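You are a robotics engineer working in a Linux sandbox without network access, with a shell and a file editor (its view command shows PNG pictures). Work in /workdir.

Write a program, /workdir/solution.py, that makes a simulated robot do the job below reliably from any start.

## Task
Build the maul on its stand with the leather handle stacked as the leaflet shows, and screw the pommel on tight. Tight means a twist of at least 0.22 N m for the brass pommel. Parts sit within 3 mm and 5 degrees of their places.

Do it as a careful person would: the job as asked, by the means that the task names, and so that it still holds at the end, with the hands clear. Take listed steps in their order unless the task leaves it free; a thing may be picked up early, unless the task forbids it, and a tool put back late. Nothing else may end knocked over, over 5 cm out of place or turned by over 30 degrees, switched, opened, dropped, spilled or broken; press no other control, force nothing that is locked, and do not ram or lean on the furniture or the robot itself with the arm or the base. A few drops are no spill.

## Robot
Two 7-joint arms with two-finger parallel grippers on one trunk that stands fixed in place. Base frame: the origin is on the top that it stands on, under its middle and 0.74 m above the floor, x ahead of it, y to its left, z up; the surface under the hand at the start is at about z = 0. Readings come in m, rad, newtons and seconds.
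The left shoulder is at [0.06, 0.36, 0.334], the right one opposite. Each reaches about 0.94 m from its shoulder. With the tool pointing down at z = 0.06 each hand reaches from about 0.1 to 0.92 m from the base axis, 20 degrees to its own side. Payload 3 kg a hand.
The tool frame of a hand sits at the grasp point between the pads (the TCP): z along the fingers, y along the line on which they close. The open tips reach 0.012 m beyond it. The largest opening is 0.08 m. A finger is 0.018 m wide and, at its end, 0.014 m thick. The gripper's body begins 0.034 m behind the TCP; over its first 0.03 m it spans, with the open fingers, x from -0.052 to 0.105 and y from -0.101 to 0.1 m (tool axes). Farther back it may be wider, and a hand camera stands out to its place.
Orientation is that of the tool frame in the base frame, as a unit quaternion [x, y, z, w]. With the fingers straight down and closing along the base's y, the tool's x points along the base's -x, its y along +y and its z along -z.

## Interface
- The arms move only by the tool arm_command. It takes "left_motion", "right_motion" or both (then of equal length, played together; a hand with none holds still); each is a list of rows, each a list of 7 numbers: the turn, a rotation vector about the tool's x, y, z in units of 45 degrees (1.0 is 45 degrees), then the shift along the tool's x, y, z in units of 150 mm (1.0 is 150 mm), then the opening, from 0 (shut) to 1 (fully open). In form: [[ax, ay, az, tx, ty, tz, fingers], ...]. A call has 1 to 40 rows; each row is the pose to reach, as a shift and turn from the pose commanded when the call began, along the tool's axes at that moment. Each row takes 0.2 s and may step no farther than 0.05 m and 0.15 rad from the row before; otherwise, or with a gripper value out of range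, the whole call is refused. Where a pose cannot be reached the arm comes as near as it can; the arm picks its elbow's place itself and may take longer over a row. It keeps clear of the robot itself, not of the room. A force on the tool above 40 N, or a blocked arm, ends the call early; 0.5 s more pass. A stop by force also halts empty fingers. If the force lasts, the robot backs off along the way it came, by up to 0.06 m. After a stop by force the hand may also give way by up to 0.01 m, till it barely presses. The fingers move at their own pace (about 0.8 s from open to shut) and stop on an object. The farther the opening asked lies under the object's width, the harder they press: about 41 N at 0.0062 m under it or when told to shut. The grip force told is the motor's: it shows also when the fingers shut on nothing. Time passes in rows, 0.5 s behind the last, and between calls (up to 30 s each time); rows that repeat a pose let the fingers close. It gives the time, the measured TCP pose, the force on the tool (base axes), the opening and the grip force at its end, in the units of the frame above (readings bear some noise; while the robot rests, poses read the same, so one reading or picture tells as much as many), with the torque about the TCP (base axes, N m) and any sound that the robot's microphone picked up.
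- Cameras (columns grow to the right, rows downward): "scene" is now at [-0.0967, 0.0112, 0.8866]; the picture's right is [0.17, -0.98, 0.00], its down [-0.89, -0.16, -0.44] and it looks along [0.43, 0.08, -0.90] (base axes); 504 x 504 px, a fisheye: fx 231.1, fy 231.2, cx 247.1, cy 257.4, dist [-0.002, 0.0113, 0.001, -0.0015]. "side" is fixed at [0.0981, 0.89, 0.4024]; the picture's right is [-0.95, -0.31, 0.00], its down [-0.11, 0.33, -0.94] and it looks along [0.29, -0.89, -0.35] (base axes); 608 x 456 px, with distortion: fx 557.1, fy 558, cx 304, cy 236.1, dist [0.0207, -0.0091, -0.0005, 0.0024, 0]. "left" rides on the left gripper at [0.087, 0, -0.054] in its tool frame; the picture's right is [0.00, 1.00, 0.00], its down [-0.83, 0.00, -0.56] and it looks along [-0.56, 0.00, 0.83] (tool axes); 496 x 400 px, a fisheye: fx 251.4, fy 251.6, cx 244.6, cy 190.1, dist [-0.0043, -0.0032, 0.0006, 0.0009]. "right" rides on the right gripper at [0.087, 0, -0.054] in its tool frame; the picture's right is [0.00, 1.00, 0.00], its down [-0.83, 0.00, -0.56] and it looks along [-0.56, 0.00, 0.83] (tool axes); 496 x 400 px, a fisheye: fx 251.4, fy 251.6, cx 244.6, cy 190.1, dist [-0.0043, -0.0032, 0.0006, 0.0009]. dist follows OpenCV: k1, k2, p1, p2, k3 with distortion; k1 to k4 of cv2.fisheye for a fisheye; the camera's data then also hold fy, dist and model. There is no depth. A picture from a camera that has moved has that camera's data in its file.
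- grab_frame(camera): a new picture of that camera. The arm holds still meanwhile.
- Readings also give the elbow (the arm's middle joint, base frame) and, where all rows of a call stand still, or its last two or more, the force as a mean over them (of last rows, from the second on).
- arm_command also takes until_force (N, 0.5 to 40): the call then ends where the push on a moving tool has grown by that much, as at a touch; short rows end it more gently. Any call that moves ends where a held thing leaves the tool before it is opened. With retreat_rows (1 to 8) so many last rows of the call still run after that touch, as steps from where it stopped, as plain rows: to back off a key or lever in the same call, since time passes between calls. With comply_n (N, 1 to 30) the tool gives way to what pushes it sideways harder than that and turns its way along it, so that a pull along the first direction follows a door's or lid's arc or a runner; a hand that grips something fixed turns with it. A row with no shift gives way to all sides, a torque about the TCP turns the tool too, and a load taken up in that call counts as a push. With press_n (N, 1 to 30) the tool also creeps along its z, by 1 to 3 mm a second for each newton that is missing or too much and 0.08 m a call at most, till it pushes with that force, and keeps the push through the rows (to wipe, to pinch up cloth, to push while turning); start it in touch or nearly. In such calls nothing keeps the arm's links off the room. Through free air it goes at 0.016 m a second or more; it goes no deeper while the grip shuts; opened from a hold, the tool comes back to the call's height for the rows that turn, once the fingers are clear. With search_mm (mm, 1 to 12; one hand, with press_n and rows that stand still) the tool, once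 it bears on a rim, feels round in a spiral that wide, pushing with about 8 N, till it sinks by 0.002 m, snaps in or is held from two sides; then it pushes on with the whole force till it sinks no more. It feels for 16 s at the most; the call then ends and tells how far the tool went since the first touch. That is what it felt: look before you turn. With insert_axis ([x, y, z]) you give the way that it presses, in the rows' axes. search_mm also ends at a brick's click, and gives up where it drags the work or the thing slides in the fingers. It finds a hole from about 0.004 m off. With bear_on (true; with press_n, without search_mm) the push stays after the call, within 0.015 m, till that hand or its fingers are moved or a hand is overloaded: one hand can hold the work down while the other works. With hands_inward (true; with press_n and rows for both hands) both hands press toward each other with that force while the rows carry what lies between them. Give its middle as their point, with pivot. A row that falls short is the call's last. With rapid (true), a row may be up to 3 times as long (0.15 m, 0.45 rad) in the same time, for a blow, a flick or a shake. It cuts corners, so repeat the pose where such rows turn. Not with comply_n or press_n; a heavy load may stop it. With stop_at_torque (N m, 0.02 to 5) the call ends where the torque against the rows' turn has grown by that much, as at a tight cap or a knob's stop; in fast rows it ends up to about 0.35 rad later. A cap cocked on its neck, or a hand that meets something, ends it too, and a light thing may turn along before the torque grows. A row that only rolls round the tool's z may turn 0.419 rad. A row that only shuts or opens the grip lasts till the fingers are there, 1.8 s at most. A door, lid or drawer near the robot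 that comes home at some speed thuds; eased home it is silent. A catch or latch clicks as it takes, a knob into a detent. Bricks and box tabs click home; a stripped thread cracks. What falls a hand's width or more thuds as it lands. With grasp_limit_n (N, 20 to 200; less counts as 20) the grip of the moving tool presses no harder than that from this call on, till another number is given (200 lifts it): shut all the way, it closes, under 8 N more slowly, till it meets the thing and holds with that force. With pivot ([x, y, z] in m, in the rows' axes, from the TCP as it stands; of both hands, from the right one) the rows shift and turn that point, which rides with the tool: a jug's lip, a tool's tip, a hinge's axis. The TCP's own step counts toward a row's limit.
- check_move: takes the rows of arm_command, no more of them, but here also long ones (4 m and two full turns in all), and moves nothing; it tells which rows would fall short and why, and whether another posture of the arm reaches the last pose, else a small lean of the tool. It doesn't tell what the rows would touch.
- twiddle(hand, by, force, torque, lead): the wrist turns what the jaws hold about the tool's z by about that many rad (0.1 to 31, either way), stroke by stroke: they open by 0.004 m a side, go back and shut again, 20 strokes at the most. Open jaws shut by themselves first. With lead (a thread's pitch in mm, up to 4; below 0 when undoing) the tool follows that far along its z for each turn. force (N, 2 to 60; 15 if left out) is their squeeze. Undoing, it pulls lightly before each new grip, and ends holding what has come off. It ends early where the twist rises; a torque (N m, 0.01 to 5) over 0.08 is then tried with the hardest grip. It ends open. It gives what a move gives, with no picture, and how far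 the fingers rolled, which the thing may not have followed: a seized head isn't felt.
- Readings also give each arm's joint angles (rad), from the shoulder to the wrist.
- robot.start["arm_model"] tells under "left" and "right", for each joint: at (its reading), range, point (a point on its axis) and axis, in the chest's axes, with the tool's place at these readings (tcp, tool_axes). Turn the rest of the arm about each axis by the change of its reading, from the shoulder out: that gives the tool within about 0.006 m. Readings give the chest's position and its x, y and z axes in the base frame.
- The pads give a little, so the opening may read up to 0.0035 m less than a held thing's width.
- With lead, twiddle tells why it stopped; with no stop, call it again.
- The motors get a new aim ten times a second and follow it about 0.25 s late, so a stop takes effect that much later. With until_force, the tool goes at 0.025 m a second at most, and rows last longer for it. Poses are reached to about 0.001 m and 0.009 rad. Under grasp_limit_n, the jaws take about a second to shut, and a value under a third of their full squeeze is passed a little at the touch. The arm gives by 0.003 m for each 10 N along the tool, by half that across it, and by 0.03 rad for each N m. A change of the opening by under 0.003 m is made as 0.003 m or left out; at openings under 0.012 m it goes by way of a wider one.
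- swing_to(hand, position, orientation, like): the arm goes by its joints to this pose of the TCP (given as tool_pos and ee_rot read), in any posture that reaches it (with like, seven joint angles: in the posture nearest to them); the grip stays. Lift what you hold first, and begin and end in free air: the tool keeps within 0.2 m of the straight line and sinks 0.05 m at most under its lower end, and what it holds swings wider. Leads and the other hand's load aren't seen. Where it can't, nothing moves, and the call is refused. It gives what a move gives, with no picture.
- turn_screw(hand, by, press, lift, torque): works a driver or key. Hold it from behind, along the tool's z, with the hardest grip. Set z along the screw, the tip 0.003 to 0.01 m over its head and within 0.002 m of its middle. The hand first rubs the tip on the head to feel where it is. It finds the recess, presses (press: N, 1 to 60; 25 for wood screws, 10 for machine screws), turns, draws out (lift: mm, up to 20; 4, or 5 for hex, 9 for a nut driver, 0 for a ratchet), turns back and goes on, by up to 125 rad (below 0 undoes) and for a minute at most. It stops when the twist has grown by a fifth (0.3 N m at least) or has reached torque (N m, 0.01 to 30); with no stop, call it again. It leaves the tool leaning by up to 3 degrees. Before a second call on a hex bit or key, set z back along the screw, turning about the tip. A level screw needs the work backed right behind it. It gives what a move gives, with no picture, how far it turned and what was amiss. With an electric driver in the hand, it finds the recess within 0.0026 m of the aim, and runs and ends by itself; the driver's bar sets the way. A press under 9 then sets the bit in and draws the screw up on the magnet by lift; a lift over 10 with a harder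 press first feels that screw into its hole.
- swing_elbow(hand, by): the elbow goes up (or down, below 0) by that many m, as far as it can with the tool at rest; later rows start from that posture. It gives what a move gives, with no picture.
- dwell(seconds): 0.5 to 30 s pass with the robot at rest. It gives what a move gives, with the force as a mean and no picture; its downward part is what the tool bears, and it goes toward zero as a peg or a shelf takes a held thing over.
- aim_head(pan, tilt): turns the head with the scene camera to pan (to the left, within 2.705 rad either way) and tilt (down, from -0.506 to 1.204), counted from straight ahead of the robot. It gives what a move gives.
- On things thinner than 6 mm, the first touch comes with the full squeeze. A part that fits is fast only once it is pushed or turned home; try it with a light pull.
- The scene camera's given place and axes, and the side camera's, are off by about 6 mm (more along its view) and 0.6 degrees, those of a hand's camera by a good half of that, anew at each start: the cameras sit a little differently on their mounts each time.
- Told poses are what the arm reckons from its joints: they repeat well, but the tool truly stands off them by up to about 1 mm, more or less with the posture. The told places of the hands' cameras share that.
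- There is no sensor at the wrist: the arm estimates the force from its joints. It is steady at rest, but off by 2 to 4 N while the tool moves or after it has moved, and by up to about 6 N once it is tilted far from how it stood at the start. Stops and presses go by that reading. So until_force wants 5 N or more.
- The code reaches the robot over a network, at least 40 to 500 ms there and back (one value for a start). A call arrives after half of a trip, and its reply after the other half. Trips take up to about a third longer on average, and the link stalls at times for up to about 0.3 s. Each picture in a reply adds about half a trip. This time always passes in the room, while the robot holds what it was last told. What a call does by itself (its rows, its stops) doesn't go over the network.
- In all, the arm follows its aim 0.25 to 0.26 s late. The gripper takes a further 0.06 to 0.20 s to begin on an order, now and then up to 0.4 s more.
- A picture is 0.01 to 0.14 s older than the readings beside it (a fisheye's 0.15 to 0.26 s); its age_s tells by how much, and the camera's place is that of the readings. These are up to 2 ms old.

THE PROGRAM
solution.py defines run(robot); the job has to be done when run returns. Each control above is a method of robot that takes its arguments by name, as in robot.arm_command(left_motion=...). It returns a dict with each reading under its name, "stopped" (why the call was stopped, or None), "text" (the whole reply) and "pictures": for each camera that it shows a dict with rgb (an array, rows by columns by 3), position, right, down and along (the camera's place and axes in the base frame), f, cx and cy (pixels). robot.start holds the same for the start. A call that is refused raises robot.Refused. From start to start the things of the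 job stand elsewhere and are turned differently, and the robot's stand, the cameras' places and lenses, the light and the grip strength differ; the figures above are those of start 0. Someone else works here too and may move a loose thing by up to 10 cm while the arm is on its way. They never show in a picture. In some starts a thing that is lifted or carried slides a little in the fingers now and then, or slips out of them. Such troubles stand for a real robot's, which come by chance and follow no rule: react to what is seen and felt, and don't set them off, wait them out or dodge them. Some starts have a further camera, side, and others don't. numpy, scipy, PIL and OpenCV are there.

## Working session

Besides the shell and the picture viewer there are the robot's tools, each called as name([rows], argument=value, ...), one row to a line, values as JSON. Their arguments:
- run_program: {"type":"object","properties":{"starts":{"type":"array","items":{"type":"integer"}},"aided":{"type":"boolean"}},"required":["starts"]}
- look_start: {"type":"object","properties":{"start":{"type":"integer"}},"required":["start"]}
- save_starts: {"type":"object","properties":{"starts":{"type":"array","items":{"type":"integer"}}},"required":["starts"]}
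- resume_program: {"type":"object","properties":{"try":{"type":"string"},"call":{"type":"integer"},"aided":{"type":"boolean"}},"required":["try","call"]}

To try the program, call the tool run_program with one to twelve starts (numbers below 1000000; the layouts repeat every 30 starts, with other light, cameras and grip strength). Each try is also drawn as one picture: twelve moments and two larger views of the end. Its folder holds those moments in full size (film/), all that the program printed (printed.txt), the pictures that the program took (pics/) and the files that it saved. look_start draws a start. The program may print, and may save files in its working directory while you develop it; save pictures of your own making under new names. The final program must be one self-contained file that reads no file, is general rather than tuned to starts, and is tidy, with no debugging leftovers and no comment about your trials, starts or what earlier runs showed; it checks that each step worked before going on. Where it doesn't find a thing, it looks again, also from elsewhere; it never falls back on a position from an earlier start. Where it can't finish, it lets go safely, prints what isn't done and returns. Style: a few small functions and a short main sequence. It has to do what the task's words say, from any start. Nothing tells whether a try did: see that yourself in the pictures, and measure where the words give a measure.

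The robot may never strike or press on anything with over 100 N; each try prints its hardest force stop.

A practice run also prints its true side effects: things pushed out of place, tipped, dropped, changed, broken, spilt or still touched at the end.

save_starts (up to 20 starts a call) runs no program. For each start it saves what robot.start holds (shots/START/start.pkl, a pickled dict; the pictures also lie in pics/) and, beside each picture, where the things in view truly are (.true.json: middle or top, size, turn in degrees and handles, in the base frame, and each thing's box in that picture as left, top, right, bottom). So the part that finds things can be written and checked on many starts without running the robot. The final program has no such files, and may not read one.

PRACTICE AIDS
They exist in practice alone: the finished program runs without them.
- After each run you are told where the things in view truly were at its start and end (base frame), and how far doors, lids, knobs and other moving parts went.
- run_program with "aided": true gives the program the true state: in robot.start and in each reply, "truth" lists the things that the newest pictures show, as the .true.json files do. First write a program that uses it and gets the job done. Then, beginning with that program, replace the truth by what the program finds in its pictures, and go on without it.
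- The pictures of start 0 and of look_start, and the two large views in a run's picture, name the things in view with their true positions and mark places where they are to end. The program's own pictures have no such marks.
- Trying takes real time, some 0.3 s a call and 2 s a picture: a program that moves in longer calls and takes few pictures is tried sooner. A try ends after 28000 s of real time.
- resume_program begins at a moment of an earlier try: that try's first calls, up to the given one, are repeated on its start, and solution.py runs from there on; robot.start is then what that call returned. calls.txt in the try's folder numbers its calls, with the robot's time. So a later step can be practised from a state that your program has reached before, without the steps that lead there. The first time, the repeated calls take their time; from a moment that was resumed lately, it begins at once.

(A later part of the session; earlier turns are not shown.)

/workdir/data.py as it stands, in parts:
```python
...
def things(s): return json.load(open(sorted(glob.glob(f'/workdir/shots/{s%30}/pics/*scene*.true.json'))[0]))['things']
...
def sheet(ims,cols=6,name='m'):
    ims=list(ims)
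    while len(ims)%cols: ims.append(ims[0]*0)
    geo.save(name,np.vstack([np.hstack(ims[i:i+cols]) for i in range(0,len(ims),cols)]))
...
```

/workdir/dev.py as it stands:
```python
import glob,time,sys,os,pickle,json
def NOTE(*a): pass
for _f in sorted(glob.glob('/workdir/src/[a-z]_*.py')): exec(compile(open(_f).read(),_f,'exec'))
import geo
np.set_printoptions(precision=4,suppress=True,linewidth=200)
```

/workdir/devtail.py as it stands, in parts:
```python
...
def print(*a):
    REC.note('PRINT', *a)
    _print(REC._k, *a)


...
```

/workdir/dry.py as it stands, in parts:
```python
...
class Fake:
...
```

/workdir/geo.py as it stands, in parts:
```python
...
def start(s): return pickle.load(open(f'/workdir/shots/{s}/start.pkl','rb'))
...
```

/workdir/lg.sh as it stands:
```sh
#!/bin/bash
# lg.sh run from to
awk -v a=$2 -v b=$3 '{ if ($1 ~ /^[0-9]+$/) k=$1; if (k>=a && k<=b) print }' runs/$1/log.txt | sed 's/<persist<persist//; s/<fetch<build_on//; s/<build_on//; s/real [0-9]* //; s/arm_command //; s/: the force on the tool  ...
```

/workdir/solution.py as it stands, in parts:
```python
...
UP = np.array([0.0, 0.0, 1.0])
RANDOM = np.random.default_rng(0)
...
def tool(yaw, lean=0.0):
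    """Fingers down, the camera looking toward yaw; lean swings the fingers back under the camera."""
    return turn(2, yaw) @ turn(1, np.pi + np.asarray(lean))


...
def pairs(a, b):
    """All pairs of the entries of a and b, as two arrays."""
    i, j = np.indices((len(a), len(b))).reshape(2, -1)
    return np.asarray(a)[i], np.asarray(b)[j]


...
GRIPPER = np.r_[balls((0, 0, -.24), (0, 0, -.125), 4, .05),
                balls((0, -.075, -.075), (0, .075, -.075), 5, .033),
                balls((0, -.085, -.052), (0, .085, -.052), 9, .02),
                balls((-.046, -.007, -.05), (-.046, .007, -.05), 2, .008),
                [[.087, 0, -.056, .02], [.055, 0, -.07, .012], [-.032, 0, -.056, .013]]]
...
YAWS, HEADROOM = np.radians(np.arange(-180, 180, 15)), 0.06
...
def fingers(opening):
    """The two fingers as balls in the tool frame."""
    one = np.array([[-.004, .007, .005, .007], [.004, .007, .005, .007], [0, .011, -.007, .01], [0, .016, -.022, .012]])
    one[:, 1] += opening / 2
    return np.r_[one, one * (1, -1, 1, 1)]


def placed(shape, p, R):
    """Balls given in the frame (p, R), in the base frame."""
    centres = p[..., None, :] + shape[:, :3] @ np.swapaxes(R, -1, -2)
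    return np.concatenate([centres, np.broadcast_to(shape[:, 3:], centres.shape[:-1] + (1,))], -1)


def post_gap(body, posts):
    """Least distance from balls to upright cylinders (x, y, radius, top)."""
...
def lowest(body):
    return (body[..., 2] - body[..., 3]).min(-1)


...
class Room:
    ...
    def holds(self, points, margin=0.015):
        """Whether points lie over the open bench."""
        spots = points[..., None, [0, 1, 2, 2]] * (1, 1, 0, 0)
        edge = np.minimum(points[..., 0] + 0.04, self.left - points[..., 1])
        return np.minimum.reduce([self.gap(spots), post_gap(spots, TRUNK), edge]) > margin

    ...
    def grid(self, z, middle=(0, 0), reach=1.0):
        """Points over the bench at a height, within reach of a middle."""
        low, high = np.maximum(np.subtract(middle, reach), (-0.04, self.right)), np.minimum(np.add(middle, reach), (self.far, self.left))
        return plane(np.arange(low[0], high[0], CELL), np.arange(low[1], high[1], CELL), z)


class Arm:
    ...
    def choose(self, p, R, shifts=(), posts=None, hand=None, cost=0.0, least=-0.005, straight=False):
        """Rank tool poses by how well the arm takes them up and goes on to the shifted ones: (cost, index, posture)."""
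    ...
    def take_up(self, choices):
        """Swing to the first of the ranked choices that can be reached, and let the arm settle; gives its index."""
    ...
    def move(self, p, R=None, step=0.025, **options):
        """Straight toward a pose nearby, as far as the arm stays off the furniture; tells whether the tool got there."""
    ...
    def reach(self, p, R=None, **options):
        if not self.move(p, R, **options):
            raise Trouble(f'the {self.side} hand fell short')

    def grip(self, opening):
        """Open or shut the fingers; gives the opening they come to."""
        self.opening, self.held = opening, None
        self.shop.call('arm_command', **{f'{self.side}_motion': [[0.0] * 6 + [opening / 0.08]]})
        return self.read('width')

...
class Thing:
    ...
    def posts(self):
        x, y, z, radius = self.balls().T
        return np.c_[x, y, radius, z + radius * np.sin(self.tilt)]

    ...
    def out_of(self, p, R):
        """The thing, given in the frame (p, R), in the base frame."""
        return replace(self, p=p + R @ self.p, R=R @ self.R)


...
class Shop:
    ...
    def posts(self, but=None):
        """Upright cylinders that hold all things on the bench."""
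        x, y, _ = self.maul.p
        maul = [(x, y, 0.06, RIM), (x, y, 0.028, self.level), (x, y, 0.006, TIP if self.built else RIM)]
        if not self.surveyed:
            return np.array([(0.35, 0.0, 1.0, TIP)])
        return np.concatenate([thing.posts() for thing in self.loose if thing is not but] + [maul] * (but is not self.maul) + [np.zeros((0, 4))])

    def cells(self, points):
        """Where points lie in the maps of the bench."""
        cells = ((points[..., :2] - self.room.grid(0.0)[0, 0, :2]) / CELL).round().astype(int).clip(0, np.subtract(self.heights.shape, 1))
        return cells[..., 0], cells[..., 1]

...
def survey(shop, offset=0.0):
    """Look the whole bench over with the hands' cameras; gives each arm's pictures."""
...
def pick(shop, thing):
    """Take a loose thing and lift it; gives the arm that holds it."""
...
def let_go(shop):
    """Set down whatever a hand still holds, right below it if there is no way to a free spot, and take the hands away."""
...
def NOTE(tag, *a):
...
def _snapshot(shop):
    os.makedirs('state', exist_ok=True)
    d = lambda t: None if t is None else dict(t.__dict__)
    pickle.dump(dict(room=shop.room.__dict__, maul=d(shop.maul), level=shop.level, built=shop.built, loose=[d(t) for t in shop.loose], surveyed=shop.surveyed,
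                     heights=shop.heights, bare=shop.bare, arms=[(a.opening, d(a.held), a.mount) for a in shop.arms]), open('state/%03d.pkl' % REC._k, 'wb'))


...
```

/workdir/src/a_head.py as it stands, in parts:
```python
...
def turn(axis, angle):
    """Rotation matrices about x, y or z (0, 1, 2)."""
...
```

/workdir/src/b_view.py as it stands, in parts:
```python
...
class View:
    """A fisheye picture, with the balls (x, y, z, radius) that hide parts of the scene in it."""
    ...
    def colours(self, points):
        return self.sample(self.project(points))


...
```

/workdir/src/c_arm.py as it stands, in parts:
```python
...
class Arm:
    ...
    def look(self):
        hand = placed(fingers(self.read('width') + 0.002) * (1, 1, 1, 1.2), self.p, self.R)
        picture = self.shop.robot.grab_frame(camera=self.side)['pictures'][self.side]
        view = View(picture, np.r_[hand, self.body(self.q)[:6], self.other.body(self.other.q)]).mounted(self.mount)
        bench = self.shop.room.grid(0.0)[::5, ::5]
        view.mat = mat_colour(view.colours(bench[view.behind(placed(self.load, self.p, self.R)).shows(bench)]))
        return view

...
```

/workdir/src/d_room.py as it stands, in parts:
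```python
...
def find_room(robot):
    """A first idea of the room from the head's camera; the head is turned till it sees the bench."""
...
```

run_program(starts=[185,183,194,195,196,197,198,200,201,203,204,215], aided=true)

```text
start 185: the program ran to its end; ended at 837 s after 413 calls; force stops 0; side effects: none; picture: runs/036_start185/film.png
truly, at the start (base frame, m): maul stand middle [0.354, 0.065, 0.013], turned 130.0 degrees; maul rod middle [0.332, 0.473, 0.113], turned 145.0 degrees; maul head middle [0.458, 0.416, 0.041], turned -52.0 degrees; brass bolster middle [0.364, 0.232, 0.014], turned -141.0 degrees; black leather disc middle [0.156, -0.122, 0.006], turned -71.0 degrees; turquoise leather spacer middle [0.26, 0.415, 0.02], turned -90.0 degrees; tan leather disc middle [0.407, -0.224, 0.015], turned -58.0 degrees; natural leather disc middle [0.377, 0.365, 0.015], turned -101.0 degrees; red leather spacer middle [0.26, -0.13, 0.02], turned -90.0 degrees; tan leather disc middle [0.214, 0.524, 0.012], turned -100.0 degrees; red leather spacer middle [0.33, -0.34, 0.02], turned -90.0 degrees; natural leather disc middle [0.4, -0.147, 0.015], turned 47.0 degrees; tan leather disc middle [0.26, -0.285, 0.015], turned 170.0 degrees; turquoise leather spacer middle [0.33, -0.27, 0.02], turned -90.0 degrees; black leather disc middle [0.216, 0.47, 0.013], turned -164.0 degrees; steel washer middle [0.26, -0.2, 0.019], turned -90.0 degrees
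truly, at the end (base frame, m): maul stand middle [0.354, 0.065, 0.013], turned 130.0 degrees; maul rod middle [0.354, 0.065, 0.122], turned 73.0 degrees; maul head middle [0.353, 0.065, 0.062], turned -54.0 degrees; brass bolster middle [0.354, 0.065, 0.102], turned 143.0 degrees; black leather disc middle [0.353, 0.065, 0.114], turned -119.0 degrees; turquoise leather spacer middle [0.353, 0.065, 0.122], turned -89.0 degrees; tan leather disc middle [0.354, 0.065, 0.131], turned -46.0 degrees; natural leather disc middle [0.354, 0.065, 0.143], turned -106.0 degrees; red leather spacer middle [0.354, 0.065, 0.151], turned -151.0 degrees; tan leather disc middle [0.354, 0.065, 0.189], turned 72.0 degrees; red leather spacer middle [0.353, 0.065, 0.168], turned -63.0 degrees; natural leather disc middle [0.353, 0.065, 0.177], turned 44.0 degrees; tan leather disc middle [0.353, 0.066, 0.16], turned 120.0 degrees; turquoise leather spacer middle [0.353, 0.065, 0.197], turned -123.0 degrees; black leather disc middle [0.353, 0.065, 0.206], turned 130.0 degrees; steel washer middle [0.353, 0.065, 0.213], turned -123.0 degrees
283 the left arm stopped on its way
410 The maul is built and its pommel is tight.
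calls 412 real 1391 cpu 68

start 183: the program ran to its end; ended at 732 s after 433 calls; force stops 0; side effects: none; picture: runs/036_start183/film.png
truly, at the start (base frame, m): maul stand middle [0.297, -0.068, 0.013], turned 85.0 degrees; maul rod middle [0.581, 0.258, 0.014], turned 177.0 degrees; maul head middle [0.373, 0.165, 0.044], turned -2.0 degrees; brass bolster middle [0.353, 0.414, 0.015], turned 64.0 degrees; black leather disc middle [0.149, -0.199, 0.006], turned -14.0 degrees; turquoise leather spacer middle [0.26, 0.31, 0.02], turned -90.0 degrees; tan leather disc middle [0.439, -0.328, 0.015], turned -175.0 degrees; natural leather disc middle [0.254, 0.414, 0.015], turned -7.0 degrees; red leather spacer middle [0.26, -0.23, 0.02], turned -90.0 degrees; tan leather disc middle [0.439, 0.327, 0.015], turned -69.0 degrees; red leather spacer middle [0.33, -0.44, 0.02], turned -90.0 degrees; natural leather disc middle [0.412, -0.251, 0.015], turned -141.0 degrees; tan leather disc middle [0.235, -0.37, 0.015], turned -61.0 degrees; turquoise leather spacer middle [0.33, -0.37, 0.02], turned -90.0 degrees; black leather disc middle [0.279, 0.359, 0.015], turned 3.0 degrees; steel washer middle [0.26, -0.3, 0.019], turned -90.0 degrees
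truly, at the end (base frame, m): maul stand middle [0.297, -0.068, 0.013], turned 85.0 degrees; maul rod middle [0.297, -0.068, 0.122], turned 88.0 degrees; maul head middle [0.297, -0.068, 0.062], turned 12.0 degrees; brass bolster middle [0.297, -0.068, 0.102], turned 108.0 degrees; black leather disc middle [0.297, -0.068, 0.114], turned -90.0 degrees; turquoise leather spacer middle [0.297, -0.068, 0.197], turned -16.0 degrees; tan leather disc middle [0.297, -0.068, 0.131], turned -130.0 degrees; natural leather disc middle [0.297, -0.068, 0.143], turned 20.0 degrees; red leather spacer middle [0.297, -0.068, 0.151], turned -47.0 degrees; tan leather disc middle [0.297, -0.068, 0.189], turned -103.0 degrees; red leather spacer middle [0.297, -0.068, 0.168], turned -16.0 degrees; natural leather disc middle [0.297, -0.068, 0.177], turned -107.0 degrees; tan leather disc middle [0.297, -0.069, 0.16], turned -31.0 degrees; turquoise leather spacer middle [0.297, -0.068, 0.122], turned -60.0 degrees; black leather disc middle [0.297, -0.069, 0.206], turned 17.0 degrees; steel washer middle [0.297, -0.068, 0.213], turned -61.0 degrees
431 The maul is built and its pommel is tight.
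calls 433 real 1269 cpu 66

start 194: the program ran to its end; ended at 726 s after 413 calls; force stops 0; side effects: none; picture: runs/036_start194/film.png
truly, at the start (base frame, m): maul stand middle [0.312, 0.022, 0.013], turned 177.0 degrees; maul rod middle [0.363, 0.456, 0.113], turned -92.0 degrees; maul head middle [0.451, 0.416, 0.041], turned 139.0 degrees; brass bolster middle [0.373, 0.279, 0.015], turned 156.0 degrees; black leather disc middle [0.222, -0.276, 0.015], turned 19.0 degrees; turquoise leather spacer middle [0.257, 0.434, 0.02], turned -92.0 degrees; tan leather disc middle [0.422, -0.291, 0.015], turned -38.0 degrees; natural leather disc middle [0.365, 0.346, 0.015], turned 8.0 degrees; red leather spacer middle [0.26, -0.13, 0.02], turned -90.0 degrees; tan leather disc middle [0.284, 0.532, 0.015], turned 39.0 degrees; red leather spacer middle [0.33, -0.34, 0.02], turned -90.0 degrees; natural leather disc middle [0.362, -0.169, 0.015], turned -71.0 degrees; tan leather disc middle [0.119, -0.244, 0.006], turned -178.0 degrees; turquoise leather spacer middle [0.33, -0.27, 0.02], turned -90.0 degrees; black leather disc middle [0.397, 0.531, 0.015], turned -148.0 degrees; steel washer middle [0.26, -0.2, 0.019], turned -90.0 degrees
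truly, at the end (base frame, m): maul stand middle [0.312, 0.022, 0.013], turned 177.0 degrees; maul rod middle [0.312, 0.022, 0.122], turned 120.0 degrees; maul head middle [0.313, 0.022, 0.062], turned 154.0 degrees; brass bolster middle [0.313, 0.021, 0.102], turned -175.0 degrees; black leather disc middle [0.312, 0.021, 0.206], turned 4.0 degrees; turquoise leather spacer middle [0.313, 0.021, 0.122], turned -105.0 degrees; tan leather disc middle [0.312, 0.021, 0.189], turned -10.0 degrees; natural leather disc middle [0.312, 0.022, 0.143], turned -10.0 degrees; red leather spacer middle [0.312, 0.021, 0.151], turned -121.0 degrees; tan leather disc middle [0.312, 0.022, 0.131], turned -20.0 degrees; red leather spacer middle [0.312, 0.021, 0.168], turned -47.0 degrees; natural leather disc middle [0.313, 0.022, 0.177], turned -44.0 degrees; tan leather disc middle [0.312, 0.021, 0.16], turned 121.0 degrees; turquoise leather spacer middle [0.312, 0.021, 0.197], turned -106.0 degrees; black leather disc middle [0.312, 0.021, 0.114], turned 164.0 degrees; steel washer middle [0.312, 0.021, 0.213], turned -91.0 degrees
411 The maul is built and its pommel is tight.
calls 413 real 1190 cpu 64

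start 195: the program ran to its end; ended at 639 s after 408 calls; force stops 0; side effects: none; picture: runs/036_start195/film.png
truly, at the start (base frame, m): maul stand middle [0.342, -0.069, 0.013], turned 19.0 degrees; maul rod middle [0.316, 0.383, 0.113], turned 155.0 degrees; maul head middle [0.419, 0.387, 0.044], turned 176.0 degrees; brass bolster middle [0.399, 0.175, 0.015], turned 100.0 degrees; black leather disc middle [0.244, -0.411, 0.015], turned 6.0 degrees; turquoise leather spacer middle [0.256, 0.326, 0.02], turned -90.0 degrees; tan leather disc middle [0.388, -0.476, 0.015], turned -171.0 degrees; natural leather disc middle [0.454, 0.246, 0.006], turned 161.0 degrees; red leather spacer middle [0.26, -0.23, 0.02], turned -90.0 degrees; tan leather disc middle [0.247, 0.428, 0.015], turned 30.0 degrees; red leather spacer middle [0.33, -0.44, 0.02], turned -90.0 degrees; natural leather disc middle [0.461, -0.349, 0.006], turned 147.0 degrees; tan leather disc middle [0.123, -0.214, 0.006], turned 141.0 degrees; turquoise leather spacer middle [0.33, -0.37, 0.02], turned -90.0 degrees; black leather disc middle [0.379, 0.247, 0.015], turned -163.0 degrees; steel washer middle [0.26, -0.3, 0.019], turned -90.0 degrees
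truly, at the end (base frame, m): maul stand middle [0.342, -0.069, 0.013], turned 18.0 degrees; maul rod middle [0.342, -0.069, 0.122], turned 140.0 degrees; maul head middle [0.342, -0.069, 0.062], turned -179.0 degrees; brass bolster middle [0.342, -0.07, 0.102], turned 135.0 degrees; black leather disc middle [0.342, -0.069, 0.114], turned 86.0 degrees; turquoise leather spacer middle [0.341, -0.069, 0.197], turned -69.0 degrees; tan leather disc middle [0.342, -0.07, 0.16], turned -166.0 degrees; natural leather disc middle [0.342, -0.07, 0.177], turned 141.0 degrees; red leather spacer middle [0.342, -0.069, 0.151], turned -83.0 degrees; tan leather disc middle [0.341, -0.07, 0.189], turned 35.0 degrees; red leather spacer middle [0.342, -0.07, 0.168], turned -9.0 degrees; natural leather disc middle [0.342, -0.07, 0.143], turned 152.0 degrees; tan leather disc middle [0.342, -0.07, 0.131], turned 86.0 degrees; turquoise leather spacer middle [0.342, -0.07, 0.122], turned -70.0 degrees; black leather disc middle [0.342, -0.069, 0.206], turned 175.0 degrees; steel washer middle [0.341, -0.069, 0.213], turned -84.0 degrees
406 The maul is built and its pommel is tight.
calls 408 real 1220 cpu 65

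start 196: the program ran to its end; ended at 775 s after 481 calls; force stops 0; side effects: none; picture: runs/036_start196/film.png
truly, at the start (base frame, m): maul stand middle [0.341, 0.091, 0.013], turned -82.0 degrees; maul rod middle [0.325, 0.711, -0.015], turned 163.0 degrees; maul head middle [0.407, 0.359, 0.044], turned 73.0 degrees; brass bolster middle [0.399, 0.504, 0.015], turned -85.0 degrees; black leather disc middle [0.091, -0.139, 0.006], turned -20.0 degrees; turquoise leather spacer middle [0.258, 0.421, 0.02], turned -90.0 degrees; tan leather disc middle [0.401, -0.162, 0.015], turned 21.0 degrees; natural leather disc middle [0.41, 0.282, 0.015], turned 147.0 degrees; red leather spacer middle [0.26, -0.13, 0.02], turned -90.0 degrees; tan leather disc middle [0.206, 0.497, 0.011], turned -76.0 degrees; red leather spacer middle [0.33, -0.34, 0.02], turned -90.0 degrees; natural leather disc middle [0.301, -0.388, 0.012], turned 101.0 degrees; tan leather disc middle [0.117, -0.222, 0.006], turned 30.0 degrees; turquoise leather spacer middle [0.33, -0.27, 0.02], turned -90.0 degrees; black leather disc middle [0.258, 0.351, 0.015], turned -90.0 degrees; steel washer middle [0.26, -0.2, 0.019], turned -90.0 degrees
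truly, at the end (base frame, m): maul stand middle [0.341, 0.091, 0.013], turned -82.0 degrees; maul rod middle [0.341, 0.091, 0.122], turned -19.0 degrees; maul head middle [0.34, 0.091, 0.062], turned 55.0 degrees; brass bolster middle [0.34, 0.091, 0.102], turned -136.0 degrees; black leather disc middle [0.341, 0.091, 0.206], turned -70.0 degrees; turquoise leather spacer middle [0.341, 0.091, 0.122], turned -109.0 degrees; tan leather disc middle [0.34, 0.091, 0.16], turned 31.0 degrees; natural leather disc middle [0.34, 0.091, 0.143], turned 143.0 degrees; red leather spacer middle [0.34, 0.091, 0.151], turned -125.0 degrees; tan leather disc middle [0.34, 0.091, 0.131], turned -127.0 degrees; red leather spacer middle [0.34, 0.091, 0.168], turned -110.0 degrees; natural leather disc middle [0.34, 0.091, 0.177], turned 38.0 degrees; tan leather disc middle [0.34, 0.091, 0.189], turned -49.0 degrees; turquoise leather spacer middle [0.34, 0.091, 0.197], turned -65.0 degrees; black leather disc middle [0.341, 0.091, 0.114], turned -64.0 degrees; steel washer middle [0.34, 0.091, 0.213], turned -125.0 degrees
76 the rod is not where it was; trying again
477 The maul is built and its pommel is tight.
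calls 479 real 1287 cpu 87

start 197: the program ran to its end; ended at 783 s after 478 calls; force stops 0; side effects: none; picture: runs/036_start197/film.png
truly, at the start (base frame, m): maul stand middle [0.277, 0.024, 0.013], turned -30.0 degrees; maul rod middle [0.273, 0.673, 0.002], turned 91.0 degrees; maul head middle [0.388, 0.39, 0.044], turned -177.0 degrees; brass bolster middle [0.339, 0.255, 0.015], turned 23.0 degrees; black leather disc middle [0.1, -0.135, 0.006], turned 44.0 degrees; turquoise leather spacer middle [0.212, 0.424, 0.02], turned -91.0 degrees; tan leather disc middle [0.388, -0.31, 0.015], turned 71.0 degrees; natural leather disc middle [0.21, 0.284, 0.015], turned -91.0 degrees; red leather spacer middle [0.21, -0.13, 0.02], turned -90.0 degrees; tan leather disc middle [0.26, 0.438, 0.015], turned -11.0 degrees; red leather spacer middle [0.28, -0.34, 0.02], turned -90.0 degrees; natural leather disc middle [0.359, -0.102, 0.015], turned 121.0 degrees; tan leather disc middle [0.207, -0.312, 0.015], turned 98.0 degrees; turquoise leather spacer middle [0.28, -0.27, 0.02], turned -90.0 degrees; black leather disc middle [0.347, 0.503, 0.015], turned -159.0 degrees; steel washer middle [0.21, -0.2, 0.019], turned -90.0 degrees
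truly, at the end (base frame, m): maul stand middle [0.277, 0.023, 0.013], turned -30.0 degrees; maul rod middle [0.277, 0.023, 0.122], turned 33.0 degrees; maul head middle [0.276, 0.023, 0.062], turned 140.0 degrees; brass bolster middle [0.276, 0.023, 0.102], turned 11.0 degrees; black leather disc middle [0.276, 0.023, 0.206], turned 31.0 degrees; turquoise leather spacer middle [0.276, 0.024, 0.122], turned -39.0 degrees; tan leather disc middle [0.276, 0.023, 0.189], turned 134.0 degrees; natural leather disc middle [0.277, 0.023, 0.177], turned -44.0 degrees; red leather spacer middle [0.277, 0.023, 0.151], turned -116.0 degrees; tan leather disc middle [0.276, 0.023, 0.131], turned -81.0 degrees; red leather spacer middle [0.277, 0.023, 0.168], turned -57.0 degrees; natural leather disc middle [0.277, 0.023, 0.143], turned -176.0 degrees; tan leather disc middle [0.277, 0.024, 0.16], turned 55.0 degrees; turquoise leather spacer middle [0.277, 0.023, 0.197], turned -73.0 degrees; black leather disc middle [0.277, 0.023, 0.114], turned 152.0 degrees; steel washer middle [0.277, 0.023, 0.213], turned -118.0 degrees
476 The maul is built and its pommel is tight.
calls 478 real 1340 cpu 74

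start 198: the program ran to its end; ended at 611 s after 408 calls; force stops 0; side effects: none; picture: runs/036_start198/film.png
truly, at the start (base frame, m): maul stand middle [0.311, 0.072, 0.013], turned -95.0 degrees; maul rod middle [0.365, 0.435, 0.113], turned -90.0 degrees; maul head middle [0.455, 0.416, 0.041], turned 23.0 degrees; brass bolster middle [0.365, 0.27, 0.015], turned -90.0 degrees; black leather disc middle [0.281, -0.28, 0.015], turned 171.0 degrees; turquoise leather spacer middle [0.26, 0.41, 0.02], turned -90.0 degrees; tan leather disc middle [0.376, -0.201, 0.015], turned -70.0 degrees; natural leather disc middle [0.26, 0.27, 0.015], turned -90.0 degrees; red leather spacer middle [0.26, -0.13, 0.02], turned -90.0 degrees; tan leather disc middle [0.215, 0.518, 0.013], turned -72.0 degrees; red leather spacer middle [0.33, -0.34, 0.02], turned -90.0 degrees; natural leather disc middle [0.411, -0.347, 0.015], turned -74.0 degrees; tan leather disc middle [0.214, -0.325, 0.013], turned 84.0 degrees; turquoise leather spacer middle [0.33, -0.27, 0.02], turned -90.0 degrees; black leather disc middle [0.329, 0.512, 0.015], turned 47.0 degrees; steel washer middle [0.26, -0.2, 0.019], turned -90.0 degrees
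truly, at the end (base frame, m): maul stand middle [0.311, 0.071, 0.013], turned -95.0 degrees; maul rod middle [0.311, 0.071, 0.122], turned -92.0 degrees; maul head middle [0.311, 0.071, 0.062], turned -10.0 degrees; brass bolster middle [0.311, 0.072, 0.102], turned -167.0 degrees; black leather disc middle [0.311, 0.071, 0.206], turned 154.0 degrees; turquoise leather spacer middle [0.311, 0.072, 0.122], turned -92.0 degrees; tan leather disc middle [0.31, 0.071, 0.189], turned -73.0 degrees; natural leather disc middle [0.31, 0.072, 0.143], turned -109.0 degrees; red leather spacer middle [0.311, 0.072, 0.151], turned -124.0 degrees; tan leather disc middle [0.311, 0.072, 0.131], turned -109.0 degrees; red leather spacer middle [0.31, 0.072, 0.168], turned -49.0 degrees; natural leather disc middle [0.31, 0.071, 0.177], turned -62.0 degrees; tan leather disc middle [0.311, 0.071, 0.16], turned 26.0 degrees; turquoise leather spacer middle [0.311, 0.071, 0.197], turned -108.0 degrees; black leather disc middle [0.311, 0.071, 0.114], turned 15.0 degrees; steel washer middle [0.31, 0.071, 0.213], turned -122.0 degrees
406 The maul is built and its pommel is tight.
calls 408 real 1251 cpu 64

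start 200: the program ran to its end; ended at 637 s after 403 calls; force stops 0; side effects: none; picture: runs/036_start200/film.png
truly, at the start (base frame, m): maul stand middle [0.306, 0.077, 0.013], turned -79.0 degrees; maul rod middle [0.356, 0.382, 0.113], turned 166.0 degrees; maul head middle [0.377, 0.527, 0.044], turned 1.0 degrees; brass bolster middle [0.442, 0.389, 0.012], turned -128.0 degrees; black leather disc middle [0.167, -0.152, 0.006], turned 84.0 degrees; turquoise leather spacer middle [0.256, 0.446, 0.02], turned -93.0 degrees; tan leather disc middle [0.274, -0.37, 0.015], turned -120.0 degrees; natural leather disc middle [0.443, 0.48, 0.013], turned -179.0 degrees; red leather spacer middle [0.26, -0.13, 0.02], turned -90.0 degrees; tan leather disc middle [0.409, 0.289, 0.015], turned 159.0 degrees; red leather spacer middle [0.33, -0.34, 0.02], turned -90.0 degrees; natural leather disc middle [0.382, -0.308, 0.015], turned -78.0 degrees; tan leather disc middle [0.113, -0.234, 0.006], turned 65.0 degrees; turquoise leather spacer middle [0.33, -0.27, 0.02], turned -90.0 degrees; black leather disc middle [0.265, 0.504, 0.015], turned 141.0 degrees; steel washer middle [0.26, -0.2, 0.019], turned -90.0 degrees
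truly, at the end (base frame, m): maul stand middle [0.306, 0.077, 0.013], turned -79.0 degrees; maul rod middle [0.306, 0.077, 0.122], turned 104.0 degrees; maul head middle [0.306, 0.077, 0.062], turned -61.0 degrees; brass bolster middle [0.306, 0.077, 0.102], turned -146.0 degrees; black leather disc middle [0.306, 0.077, 0.206], turned 22.0 degrees; turquoise leather spacer middle [0.306, 0.077, 0.122], turned 170.0 degrees; tan leather disc middle [0.306, 0.077, 0.16], turned -106.0 degrees; natural leather disc middle [0.306, 0.077, 0.177], turned 142.0 degrees; red leather spacer middle [0.306, 0.077, 0.151], turned -117.0 degrees; tan leather disc middle [0.306, 0.077, 0.189], turned 142.0 degrees; red leather spacer middle [0.306, 0.077, 0.168], turned -67.0 degrees; natural leather disc middle [0.306, 0.077, 0.143], turned -48.0 degrees; tan leather disc middle [0.306, 0.077, 0.131], turned -13.0 degrees; turquoise leather spacer middle [0.306, 0.077, 0.197], turned -107.0 degrees; black leather disc middle [0.307, 0.077, 0.114], turned 41.0 degrees; steel washer middle [0.306, 0.077, 0.213], turned -94.0 degrees
401 The maul is built and its pommel is tight.
calls 403 real 1261 cpu 65

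start 201: the program ran to its end; ended at 734 s after 446 calls; force stops 0; side effects: none; picture: runs/036_start201/film.png
truly, at the start (base frame, m): maul stand middle [0.346, 0.037, 0.013], turned -143.0 degrees; maul rod middle [0.419, 0.48, 0.113], turned 55.0 degrees; maul head middle [0.353, 0.351, 0.044], turned -94.0 degrees; brass bolster middle [0.375, 0.273, 0.015], turned -50.0 degrees; black leather disc middle [0.211, -0.344, 0.012], turned 164.0 degrees; turquoise leather spacer middle [0.253, 0.423, 0.02], turned -94.0 degrees; tan leather disc middle [0.392, -0.392, 0.011], turned 53.0 degrees; natural leather disc middle [0.208, 0.5, 0.011], turned -174.0 degrees; red leather spacer middle [0.26, -0.13, 0.02], turned -90.0 degrees; tan leather disc middle [0.337, 0.472, 0.015], turned 58.0 degrees; red leather spacer middle [0.33, -0.34, 0.02], turned -90.0 degrees; natural leather disc middle [0.411, -0.105, 0.015], turned 25.0 degrees; tan leather disc middle [0.127, -0.116, 0.006], turned 93.0 degrees; turquoise leather spacer middle [0.33, -0.27, 0.02], turned -90.0 degrees; black leather disc middle [0.248, 0.353, 0.015], turned -94.0 degrees; steel washer middle [0.26, -0.2, 0.019], turned -90.0 degrees
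truly, at the end (base frame, m): maul stand middle [0.346, 0.037, 0.013], turned -143.0 degrees; maul rod middle [0.346, 0.037, 0.122], turned -20.0 degrees; maul head middle [0.346, 0.037, 0.062], turned -130.0 degrees; brass bolster middle [0.346, 0.037, 0.102], turned -56.0 degrees; black leather disc middle [0.345, 0.037, 0.206], turned 136.0 degrees; turquoise leather spacer middle [0.345, 0.037, 0.122], turned -93.0 degrees; tan leather disc middle [0.346, 0.036, 0.189], turned 9.0 degrees; natural leather disc middle [0.346, 0.037, 0.143], turned 172.0 degrees; red leather spacer middle [0.346, 0.037, 0.168], turned -119.0 degrees; tan leather disc middle [0.346, 0.037, 0.131], turned 32.0 degrees; red leather spacer middle [0.346, 0.037, 0.151], turned -73.0 degrees; natural leather disc middle [0.345, 0.037, 0.177], turned 26.0 degrees; tan leather disc middle [0.346, 0.037, 0.16], turned 46.0 degrees; turquoise leather spacer middle [0.345, 0.037, 0.197], turned -104.0 degrees; black leather disc middle [0.346, 0.037, 0.114], turned -41.0 degrees; steel washer middle [0.346, 0.037, 0.213], turned -80.0 degrees
120 the black disc slipped out of the fingers; trying again
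444 The maul is built and its pommel is tight.
calls 446 real 1287 cpu 75

start 203: the program ran to its end; ended at 779 s after 471 calls; force stops 0; side effects: none; picture: runs/036_start203/film.png
truly, at the start (base frame, m): maul stand middle [0.326, -0.059, 0.013], turned 81.0 degrees; maul rod middle [0.586, 0.369, 0.014], turned 98.0 degrees; maul head middle [0.334, 0.363, 0.044], turned -89.0 degrees; brass bolster middle [0.417, 0.261, 0.015], turned 31.0 degrees; black leather disc middle [0.226, -0.35, 0.015], turned 13.0 degrees; turquoise leather spacer middle [0.256, 0.328, 0.02], turned -91.0 degrees; tan leather disc middle [0.248, -0.483, 0.014], turned -68.0 degrees; natural leather disc middle [0.365, 0.192, 0.015], turned 155.0 degrees; red leather spacer middle [0.26, -0.23, 0.02], turned -90.0 degrees; tan leather disc middle [0.257, 0.398, 0.015], turned -91.0 degrees; red leather spacer middle [0.33, -0.44, 0.02], turned -90.0 degrees; natural leather disc middle [0.377, -0.225, 0.015], turned -58.0 degrees; tan leather disc middle [0.21, -0.231, 0.011], turned 172.0 degrees; turquoise leather spacer middle [0.33, -0.37, 0.02], turned -90.0 degrees; black leather disc middle [0.254, 0.258, 0.015], turned -91.0 degrees; steel washer middle [0.26, -0.3, 0.019], turned -90.0 degrees
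truly, at the end (base frame, m): maul stand middle [0.326, -0.059, 0.013], turned 81.0 degrees; maul rod middle [0.326, -0.059, 0.122], turned -156.0 degrees; maul head middle [0.326, -0.058, 0.062], turned -95.0 degrees; brass bolster middle [0.326, -0.059, 0.102], turned 24.0 degrees; black leather disc middle [0.326, -0.059, 0.205], turned -25.0 degrees; turquoise leather spacer middle [0.326, -0.059, 0.197], turned -68.0 degrees; tan leather disc middle [0.326, -0.059, 0.189], turned -93.0 degrees; natural leather disc middle [0.326, -0.059, 0.143], turned 177.0 degrees; red leather spacer middle [0.326, -0.059, 0.151], turned -52.0 degrees; tan leather disc middle [0.326, -0.059, 0.131], turned -84.0 degrees; red leather spacer middle [0.326, -0.059, 0.168], turned -6.0 degrees; natural leather disc middle [0.326, -0.059, 0.177], turned -66.0 degrees; tan leather disc middle [0.326, -0.059, 0.16], turned 158.0 degrees; turquoise leather spacer middle [0.326, -0.059, 0.122], turned -66.0 degrees; black leather disc middle [0.326, -0.059, 0.114], turned -36.0 degrees; steel washer middle [0.326, -0.059, 0.213], turned -81.0 degrees
390 the pommel slipped out of the fingers; trying again
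469 The maul is built and its pommel is tight.
calls 471 real 1336 cpu 80

start 204: the program ran to its end; ended at 920 s after 483 calls; force stops 0; side effects: none; picture: runs/036_start204/film.png
truly, at the start (base frame, m): maul stand middle [0.356, 0.008, 0.013], turned 160.0 degrees; maul rod middle [0.362, 0.631, 0.0], turned 5.0 degrees; maul head middle [0.367, 0.258, 0.044], turned 117.0 degrees; brass bolster middle [0.453, 0.304, 0.011], turned -123.0 degrees; black leather disc middle [0.206, -0.381, 0.011], turned -64.0 degrees; turquoise leather spacer middle [0.26, 0.36, 0.02], turned -90.0 degrees; tan leather disc middle [0.348, -0.182, 0.015], turned -22.0 degrees; natural leather disc middle [0.26, 0.22, 0.015], turned -90.0 degrees; red leather spacer middle [0.26, -0.18, 0.02], turned -90.0 degrees; tan leather disc middle [0.368, 0.362, 0.015], turned 132.0 degrees; red leather spacer middle [0.33, -0.39, 0.02], turned -90.0 degrees; natural leather disc middle [0.382, -0.32, 0.015], turned 80.0 degrees; tan leather disc middle [0.193, -0.236, 0.006], turned -141.0 degrees; turquoise leather spacer middle [0.33, -0.32, 0.02], turned -90.0 degrees; black leather disc middle [0.438, 0.413, 0.015], turned -166.0 degrees; steel washer middle [0.26, -0.25, 0.019], turned -90.0 degrees
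truly, at the end (base frame, m): maul stand middle [0.356, 0.008, 0.013], turned 160.0 degrees; maul rod middle [0.356, 0.008, 0.122], turned 103.0 degrees; maul head middle [0.356, 0.009, 0.062], turned 72.0 degrees; brass bolster middle [0.356, 0.009, 0.102], turned -167.0 degrees; black leather disc middle [0.356, 0.008, 0.206], turned 41.0 degrees; turquoise leather spacer middle [0.356, 0.009, 0.122], turned -60.0 degrees; tan leather disc middle [0.356, 0.009, 0.131], turned -36.0 degrees; natural leather disc middle [0.356, 0.008, 0.143], turned -75.0 degrees; red leather spacer middle [0.356, 0.008, 0.151], turned -81.0 degrees; tan leather disc middle [0.356, 0.008, 0.16], turned 118.0 degrees; red leather spacer middle [0.356, 0.008, 0.168], turned -45.0 degrees; natural leather disc middle [0.356, 0.008, 0.177], turned 109.0 degrees; tan leather disc middle [0.356, 0.008, 0.189], turned -171.0 degrees; turquoise leather spacer middle [0.356, 0.008, 0.197], turned -75.0 degrees; black leather disc middle [0.356, 0.009, 0.114], turned 135.0 degrees; steel washer middle [0.356, 0.008, 0.213], turned -105.0 degrees
399 the pommel slipped out of the fingers; trying again
481 The maul is built and its pommel is tight.
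calls 483 real 1347 cpu 71

start 215: the program ran to its end; ended at 696 s after 443 calls; force stops 0; side effects: none; picture: runs/036_start215/film.png
truly, at the start (base frame, m): maul stand middle [0.354, 0.065, 0.013], turned 130.0 degrees; maul rod middle [0.332, 0.473, 0.113], turned 145.0 degrees; maul head middle [0.458, 0.416, 0.041], turned -52.0 degrees; brass bolster middle [0.364, 0.232, 0.014], turned -141.0 degrees; black leather disc middle [0.156, -0.122, 0.006], turned -71.0 degrees; turquoise leather spacer middle [0.26, 0.415, 0.02], turned -90.0 degrees; tan leather disc middle [0.407, -0.224, 0.015], turned -58.0 degrees; natural leather disc middle [0.377, 0.365, 0.015], turned -101.0 degrees; red leather spacer middle [0.26, -0.13, 0.02], turned -90.0 degrees; tan leather disc middle [0.214, 0.524, 0.012], turned -100.0 degrees; red leather spacer middle [0.33, -0.34, 0.02], turned -90.0 degrees; natural leather disc middle [0.4, -0.147, 0.015], turned 47.0 degrees; tan leather disc middle [0.26, -0.285, 0.015], turned 170.0 degrees; turquoise leather spacer middle [0.33, -0.27, 0.02], turned -90.0 degrees; black leather disc middle [0.216, 0.47, 0.013], turned -164.0 degrees; steel washer middle [0.26, -0.2, 0.019], turned -90.0 degrees
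truly, at the end (base frame, m): maul stand middle [0.354, 0.065, 0.013], turned 130.0 degrees; maul rod middle [0.354, 0.065, 0.122], turned 73.0 degrees; maul head middle [0.354, 0.065, 0.062], turned -52.0 degrees; brass bolster middle [0.353, 0.065, 0.102], turned 130.0 degrees; black leather disc middle [0.353, 0.065, 0.114], turned -117.0 degrees; turquoise leather spacer middle [0.353, 0.065, 0.122], turned -89.0 degrees; tan leather disc middle [0.353, 0.065, 0.16], turned -44.0 degrees; natural leather disc middle [0.353, 0.065, 0.177], turned -135.0 degrees; red leather spacer middle [0.353, 0.066, 0.151], turned -135.0 degrees; tan leather disc middle [0.353, 0.065, 0.131], turned 103.0 degrees; red leather spacer middle [0.353, 0.065, 0.168], turned -62.0 degrees; natural leather disc middle [0.353, 0.065, 0.143], turned 46.0 degrees; tan leather disc middle [0.353, 0.065, 0.189], turned 124.0 degrees; turquoise leather spacer middle [0.353, 0.066, 0.197], turned 3.0 degrees; black leather disc middle [0.353, 0.065, 0.206], turned 152.0 degrees; steel washer middle [0.353, 0.065, 0.213], turned -119.0 degrees
298 the turquoise spacer slipped out of the fingers; trying again
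441 The maul is built and its pommel is tight.
calls 443 real 1237 cpu 72
```

```bash
cd /workdir; for f in runs/0*/log.txt; do grep -B2 "PRINT.*slipped" $f | grep -v "^--" | sed 's/<persist<persist//; s/real [0-9]* //; s/ q \[.*//; s/<take_up//; s/<build_on//;s/t=[0-9.]* //' | awk -v r=$(basename $(dirname $f)) 'NR%3==2{a=$0} NR%3==0{print r,$3,$4,"|",a}' | cut -c1-190; done; ./lg.sh 036_start185 279 286 250;  ./lg.sh 036_start196 66 77 200 | grep -v dwell
```

```text
024_start37 bolster slipped | 73 arm_command left move<lift_out<pick<fetch [0.4008, 0.2482, 0.054] w 0.0136 F [-1.7, -0.5, -1.4] q    stopped in row 3 (left hand): the held thing left the to
024_start39 bolster slipped | 75 arm_command left move<lift_out<pick<fetch [0.2575, 0.536, 0.1081] w 0.0022 F [-0.1, -1.0, -0.9] q    stopped in row 4 (left hand): the held thing left the to
024_start43 turquoise spacer | 261 arm_command right move<lift_out<pick<fetch [0.3438, -0.2747, 0.0958] w 0.0 F [1.7, 1.0, -1.9] q    stopped in row 4 (right hand): the held thing left the t
024_start48 natural disc | 147 arm_command left move<lift_out<pick<fetch [0.2785, 0.264, 0.05] w 0.0 F [1.9, -0.8, 0.3] q    stopped in row 4 (left hand): the held thing left the tool; the c
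026_start38 rod slipped | 44 swing_to left swing<set_down<fetch [0.3865, 0.507, 0.1538] w 0.0 F [-1.5, 0.9, -0.2]
029_start106 bolster slipped | 123 swing_to left swing<present<put_on [0.4629, 0.2461, 0.1931] w 0.0 F [-1.6, -6.9, 2.9]
029_start78 red spacer | 213 swing_to right swing<present<put_on [0.3741, -0.031, 0.2342] w 0.0 F [-1.7, 2.7, -1.1]
031_start128 tan disc | 361 swing_to right swing_straight<swing<present<put_on [0.4216, -0.113, 0.1579] w 0.0 F [-1.4, 0.6, -0.2]
031_start128 washer slipped | 463 swing_to right swing_straight<swing<present<put_on [0.3634, -0.2082, 0.1601] w 0.0 F [-0.5, 2.1, -1.4]
031_start166 rod slipped | 64 arm_command left move<reach<set_down<fetch [0.1974, 0.0068, 0.0631] w 0.0 F [-0.6, 1.1, -1.6] q    stopped in row 3 (left hand): the held thing left the tool; t
036_start201 black disc | 120 swing_to left swing_straight<swing<present<put_on [0.3145, 0.3087, 0.1206] w 0.0 F [-3.0, 1.1, 3.3]
036_start203 pommel slipped | 390 arm_command right move<pick<fetch [0.4042, -0.3705, 0.054] w 0.0 F [-0.3, -0.1, -1.9] q    stopped in row 4 (right hand): the held thing left the tool; the 
036_start204 pommel slipped | 399 arm_command right move<pick<fetch [0.4297, -0.1891, 0.0534] w 0.0 F [-0.1, 0.2, 0.9] q    stopped in row 3 (right hand): the held thing left the tool; the c
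036_start215 turquoise spacer | 298 arm_command right move<pick<fetch [0.3455, -0.2663, 0.0926] w 0.0 F [0.0, 1.3, -0.7] q    stopped in row 4 (right hand): the held thing left the tool; the
279 t=571.2 left move<pick [0.1888, 0.5456, 0.0412] w 0.031 F [1.9, -1.1, -1.8] q    
280 t=573.4 left move<pick [0.1887, 0.5451, 0.1022] w 0.031 F [-0.9, -0.4, -1.8] q    
281 t=577.2 swing_to left swing_straight<swing<take_up<present<put_on [0.2007, 0.5436, 0.2763] w 0.031 F [1.9, -0.9, -2.5] q [-1.009, -0.372, -0.817, 2.922, 0.812, 1.676, -0.169]   
282 swing_to swing_straight<swing<take_up<present<put_on REFUSED it found no way there; nothing moved [-0.665, -1.051, -0.277, 2.948, 1.883, 1.77, -0.274] [0.324, 0.419, 0.607]
282 t=579.8 swing_to left swing_straight<swing_straight<swing<take_up<present<put_on [0.3083, 0.5231, 0.44] w 0.031 F [1.3, -1.1, -1.9] q [-0.813, -0.723, -0.564, 2.936, 1.342, 1.703, -0.216]   
283 t=582.3 swing_to left swing_straight<swing_straight<swing<take_up<present<put_on [0.3235, 0.419, 0.607] w 0.031 F [0.6, -0.8, -1.4] q [-1.18, -1.028, 0.106, 2.986, 2.142, 2.154, -0.101] ('OFF', [-0.66, -1.05, -0.28, 2.95, 1.88, 1.77, -0.27])  
PRINT the left arm stopped on its way
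284 t=586.5 swing_to left swing_straight<swing<take_up<present<put_on [0.4632, 0.2809, 0.4181] w 0.031 F [0.1, 0.0, -1.2] q [-0.047, -0.353, 0.206, 2.18, 0.065, 1.497, -0.187]   
285 t=588.8 swing_to left swing_straight<swing<take_up<present<put_on [0.372, 0.0235, 0.2616] w 0.031 F [0.4, 0.8, 0.9] q [0.41, 0.264, 0.522, 1.93, -0.244, 1.674, -0.115]   
286 t=590.3 dwell right take_up<present<put_on [0.4302, -0.3243, 0.4237] w 0.0531 F [-1.0, 0.9, -1.5] q   {'seconds': 0.5} 
67 t=125.8 left move<reach<set_down [0.168, 0.0354, 0.063] w 0.0502 F [0.6, -1.1, -0.9] q    
68 t=129.0 left move<release<set_down [0.1677, 0.0353, 0.0413] w 0.0502 F [0.3, 0.2, -1.4] q   {'until_force': 6} 
69 t=130.3 left grip<release<set_down [0.1677, 0.0353, 0.0413] w 0.0782 F [0.3, -0.2, 0.0] q    
70 t=132.1 left move<set_down [0.1849, 0.0062, 0.1074] w 0.0782 F [0.6, -1.2, 0.2] q    
71 t=137.9 swing_to left swing_straight<swing<take_up<approach<pick [0.4293, 0.3242, 0.4237] w 0.0782 F [-0.4, -0.8, 0.9] q [-0.155, -0.403, 0.201, 2.201, 0.084, 1.634, 0.009]   
72 t=143.0 swing_to right swing_straight<swing<take_up<approach<pick [0.1602, 0.0516, 0.0955] w 0.08 F [1.3, 1.5, 0.4] q [0.009, 0.607, 1.248, 2.501, -1.009, 0.836, -3.163]   
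74 PIC right look<approach<pick
75 t=145.8 right move<reach<approach<pick [0.1314, 0.0986, 0.0648] w 0.05 F [0.9, 0.9, 0.0] q    
76 PIC right look<approach<pick
   NOTE 76 seen rod [rod p[0.1757 0.0392 0.0218] tilt94.6 sc0.14 err[ 68.3 -76.7   0.5]] [rod p[0.17   0.032  0.0219] tilt95.0 sc0.71 err[ 72.6 -70.3   1.1]] 0.135
PRINT the rod is not where it was; trying again
77 t=148.8 right move<raise_hands<let_go [0.1312, 0.0982, 0.2852] w 0.05 F [2.0, 1.0, -1.4] q    
```

```bash
cd /workdir && python - <<'E'
from stock import *
print({tuple(t['name'] for t in things(s) if 'leather' in t['name']) for s in range(30)})
ims=[]
for s in range(30):
    st=geo.start(s); v=View(st['pictures']['scene']); room=find_room(Fake(st))
    a,b=np.meshgrid(np.linspace(0.30,0,130),np.linspace(.21,-.21,200),indexing='ij')
    P=room.leaflet+np.stack([.43*a,b,.9*a],-1)@turn(2,room.leaflet_yaw).T
    im=v.colours(P); im=(im*235/np.percentile(im.reshape(-1,3),85,axis=0)).clip(0,255).astype(np.uint8).copy(); cv2.putText(im,str(s),(2,12),0,.45,(255,0,0)); ims.append(im)
sheet(ims,6)
E
```

```text
{('black leather disc', 'turquoise leather spacer', 'tan leather disc', 'natural leather disc', 'red leather spacer', 'tan leather disc', 'red leather spacer', 'natural leather disc', 'tan leather disc', 'turquoise leather spacer', 'black leather disc')}
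```

View /workdir/v/m.png

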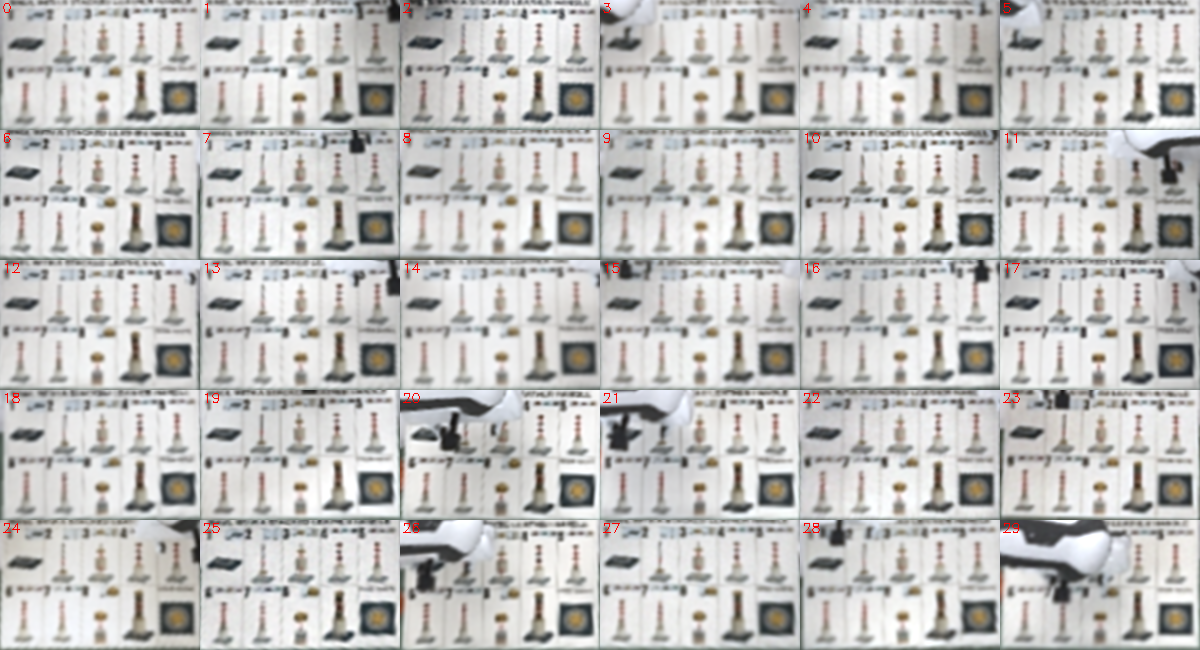

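```bash
cd /workdir && cp -r src src_bak_036 && python build.py final && cp solution.py final_036.py && cat build.py && cat > probe3.py <<'E'


def lay_on_edge(shop, kind, yaw):
    global LEANS
    keep, LEANS = LEANS, np.radians([-22])
    things = [t for t in shop.loose if t.kind == kind and t.p[2] > 0.005 and t.tilt < 0.1 and t.p[0] > 0.3]
    try:
        arm = pick(shop, things[0])
    finally:
        LEANS = keep
    spots = shop.room.grid(0.0)[::15, ::15]
    spots = spots[(shop.bare[shop.cells(spots)] > 0.05) & shop.room.holds(spots, 0.09)]
    spots = spots[post_gap(np.c_[spots, 0 * spots[:, 0]][:, None], shop.posts()) > 0.06]
    spots, yaws = pairs(spots[::len(spots) // 40 + 1], YAWS)
    R = tool(yaws, np.radians(68))
    p = spots + (0.003 - lowest(placed(GRIPPER, 0 * spots, R)))[:, None] * UP
    k = arm.take_up(arm.choose(p + 0.06 * UP, R, [-0.05 * UP], hand=fingers(0.07), cost=3 * RANDOM.random(len(p))))
    held = arm.held
    arm.reach(p[k] + 0.02 * UP, R[k])
    arm.move(p[k], R[k], step=0.003, until_force=6)
    arm.grip(min(held.width + 0.03, 0.08))
    shop.loose.append(held.out_of(arm.p, arm.R))
    print('laid', kind, arm.p)
    arm.move(arm.p + 0.07 * UP, step=0.015)


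_prepare = prepare


def prepare(shop):
    _prepare(shop)
    for kind in EDGE:
        try:
            lay_on_edge(shop, kind, 0)
        except (Trouble, IndexError) as e:
            print('probe', kind, e)
            let_go(shop)
    let_go(shop)
    _snapshot(shop)
    survey(shop)
    for t in shop.loose: NOTE('stock', t)
    if STOP: raise SystemExit


EDGE, STOP = ('head', 'tan disc', 'black disc', 'natural disc', 'pommel'), True
E
python build.py dev probe3.py
```

```text
final 1325 lines
import glob,sys,re
src=''.join(open(f).read() for f in sorted(glob.glob('/workdir/src/[a-z]_*.py')))
mode=sys.argv[1] if len(sys.argv)>1 else 'dev'
if mode=='final':
    src=''.join(l for l in src.splitlines(True) if not l.strip().startswith('NOTE('))
else:
    src+=open('/workdir/devtail.py').read()
    if len(sys.argv)>2: src+=open(sys.argv[2]).read()
open('/workdir/solution.py','w').write(src)
compile(src,'solution.py','exec'); print(mode,len(src.splitlines()),'lines')
dev 1465 lines
```

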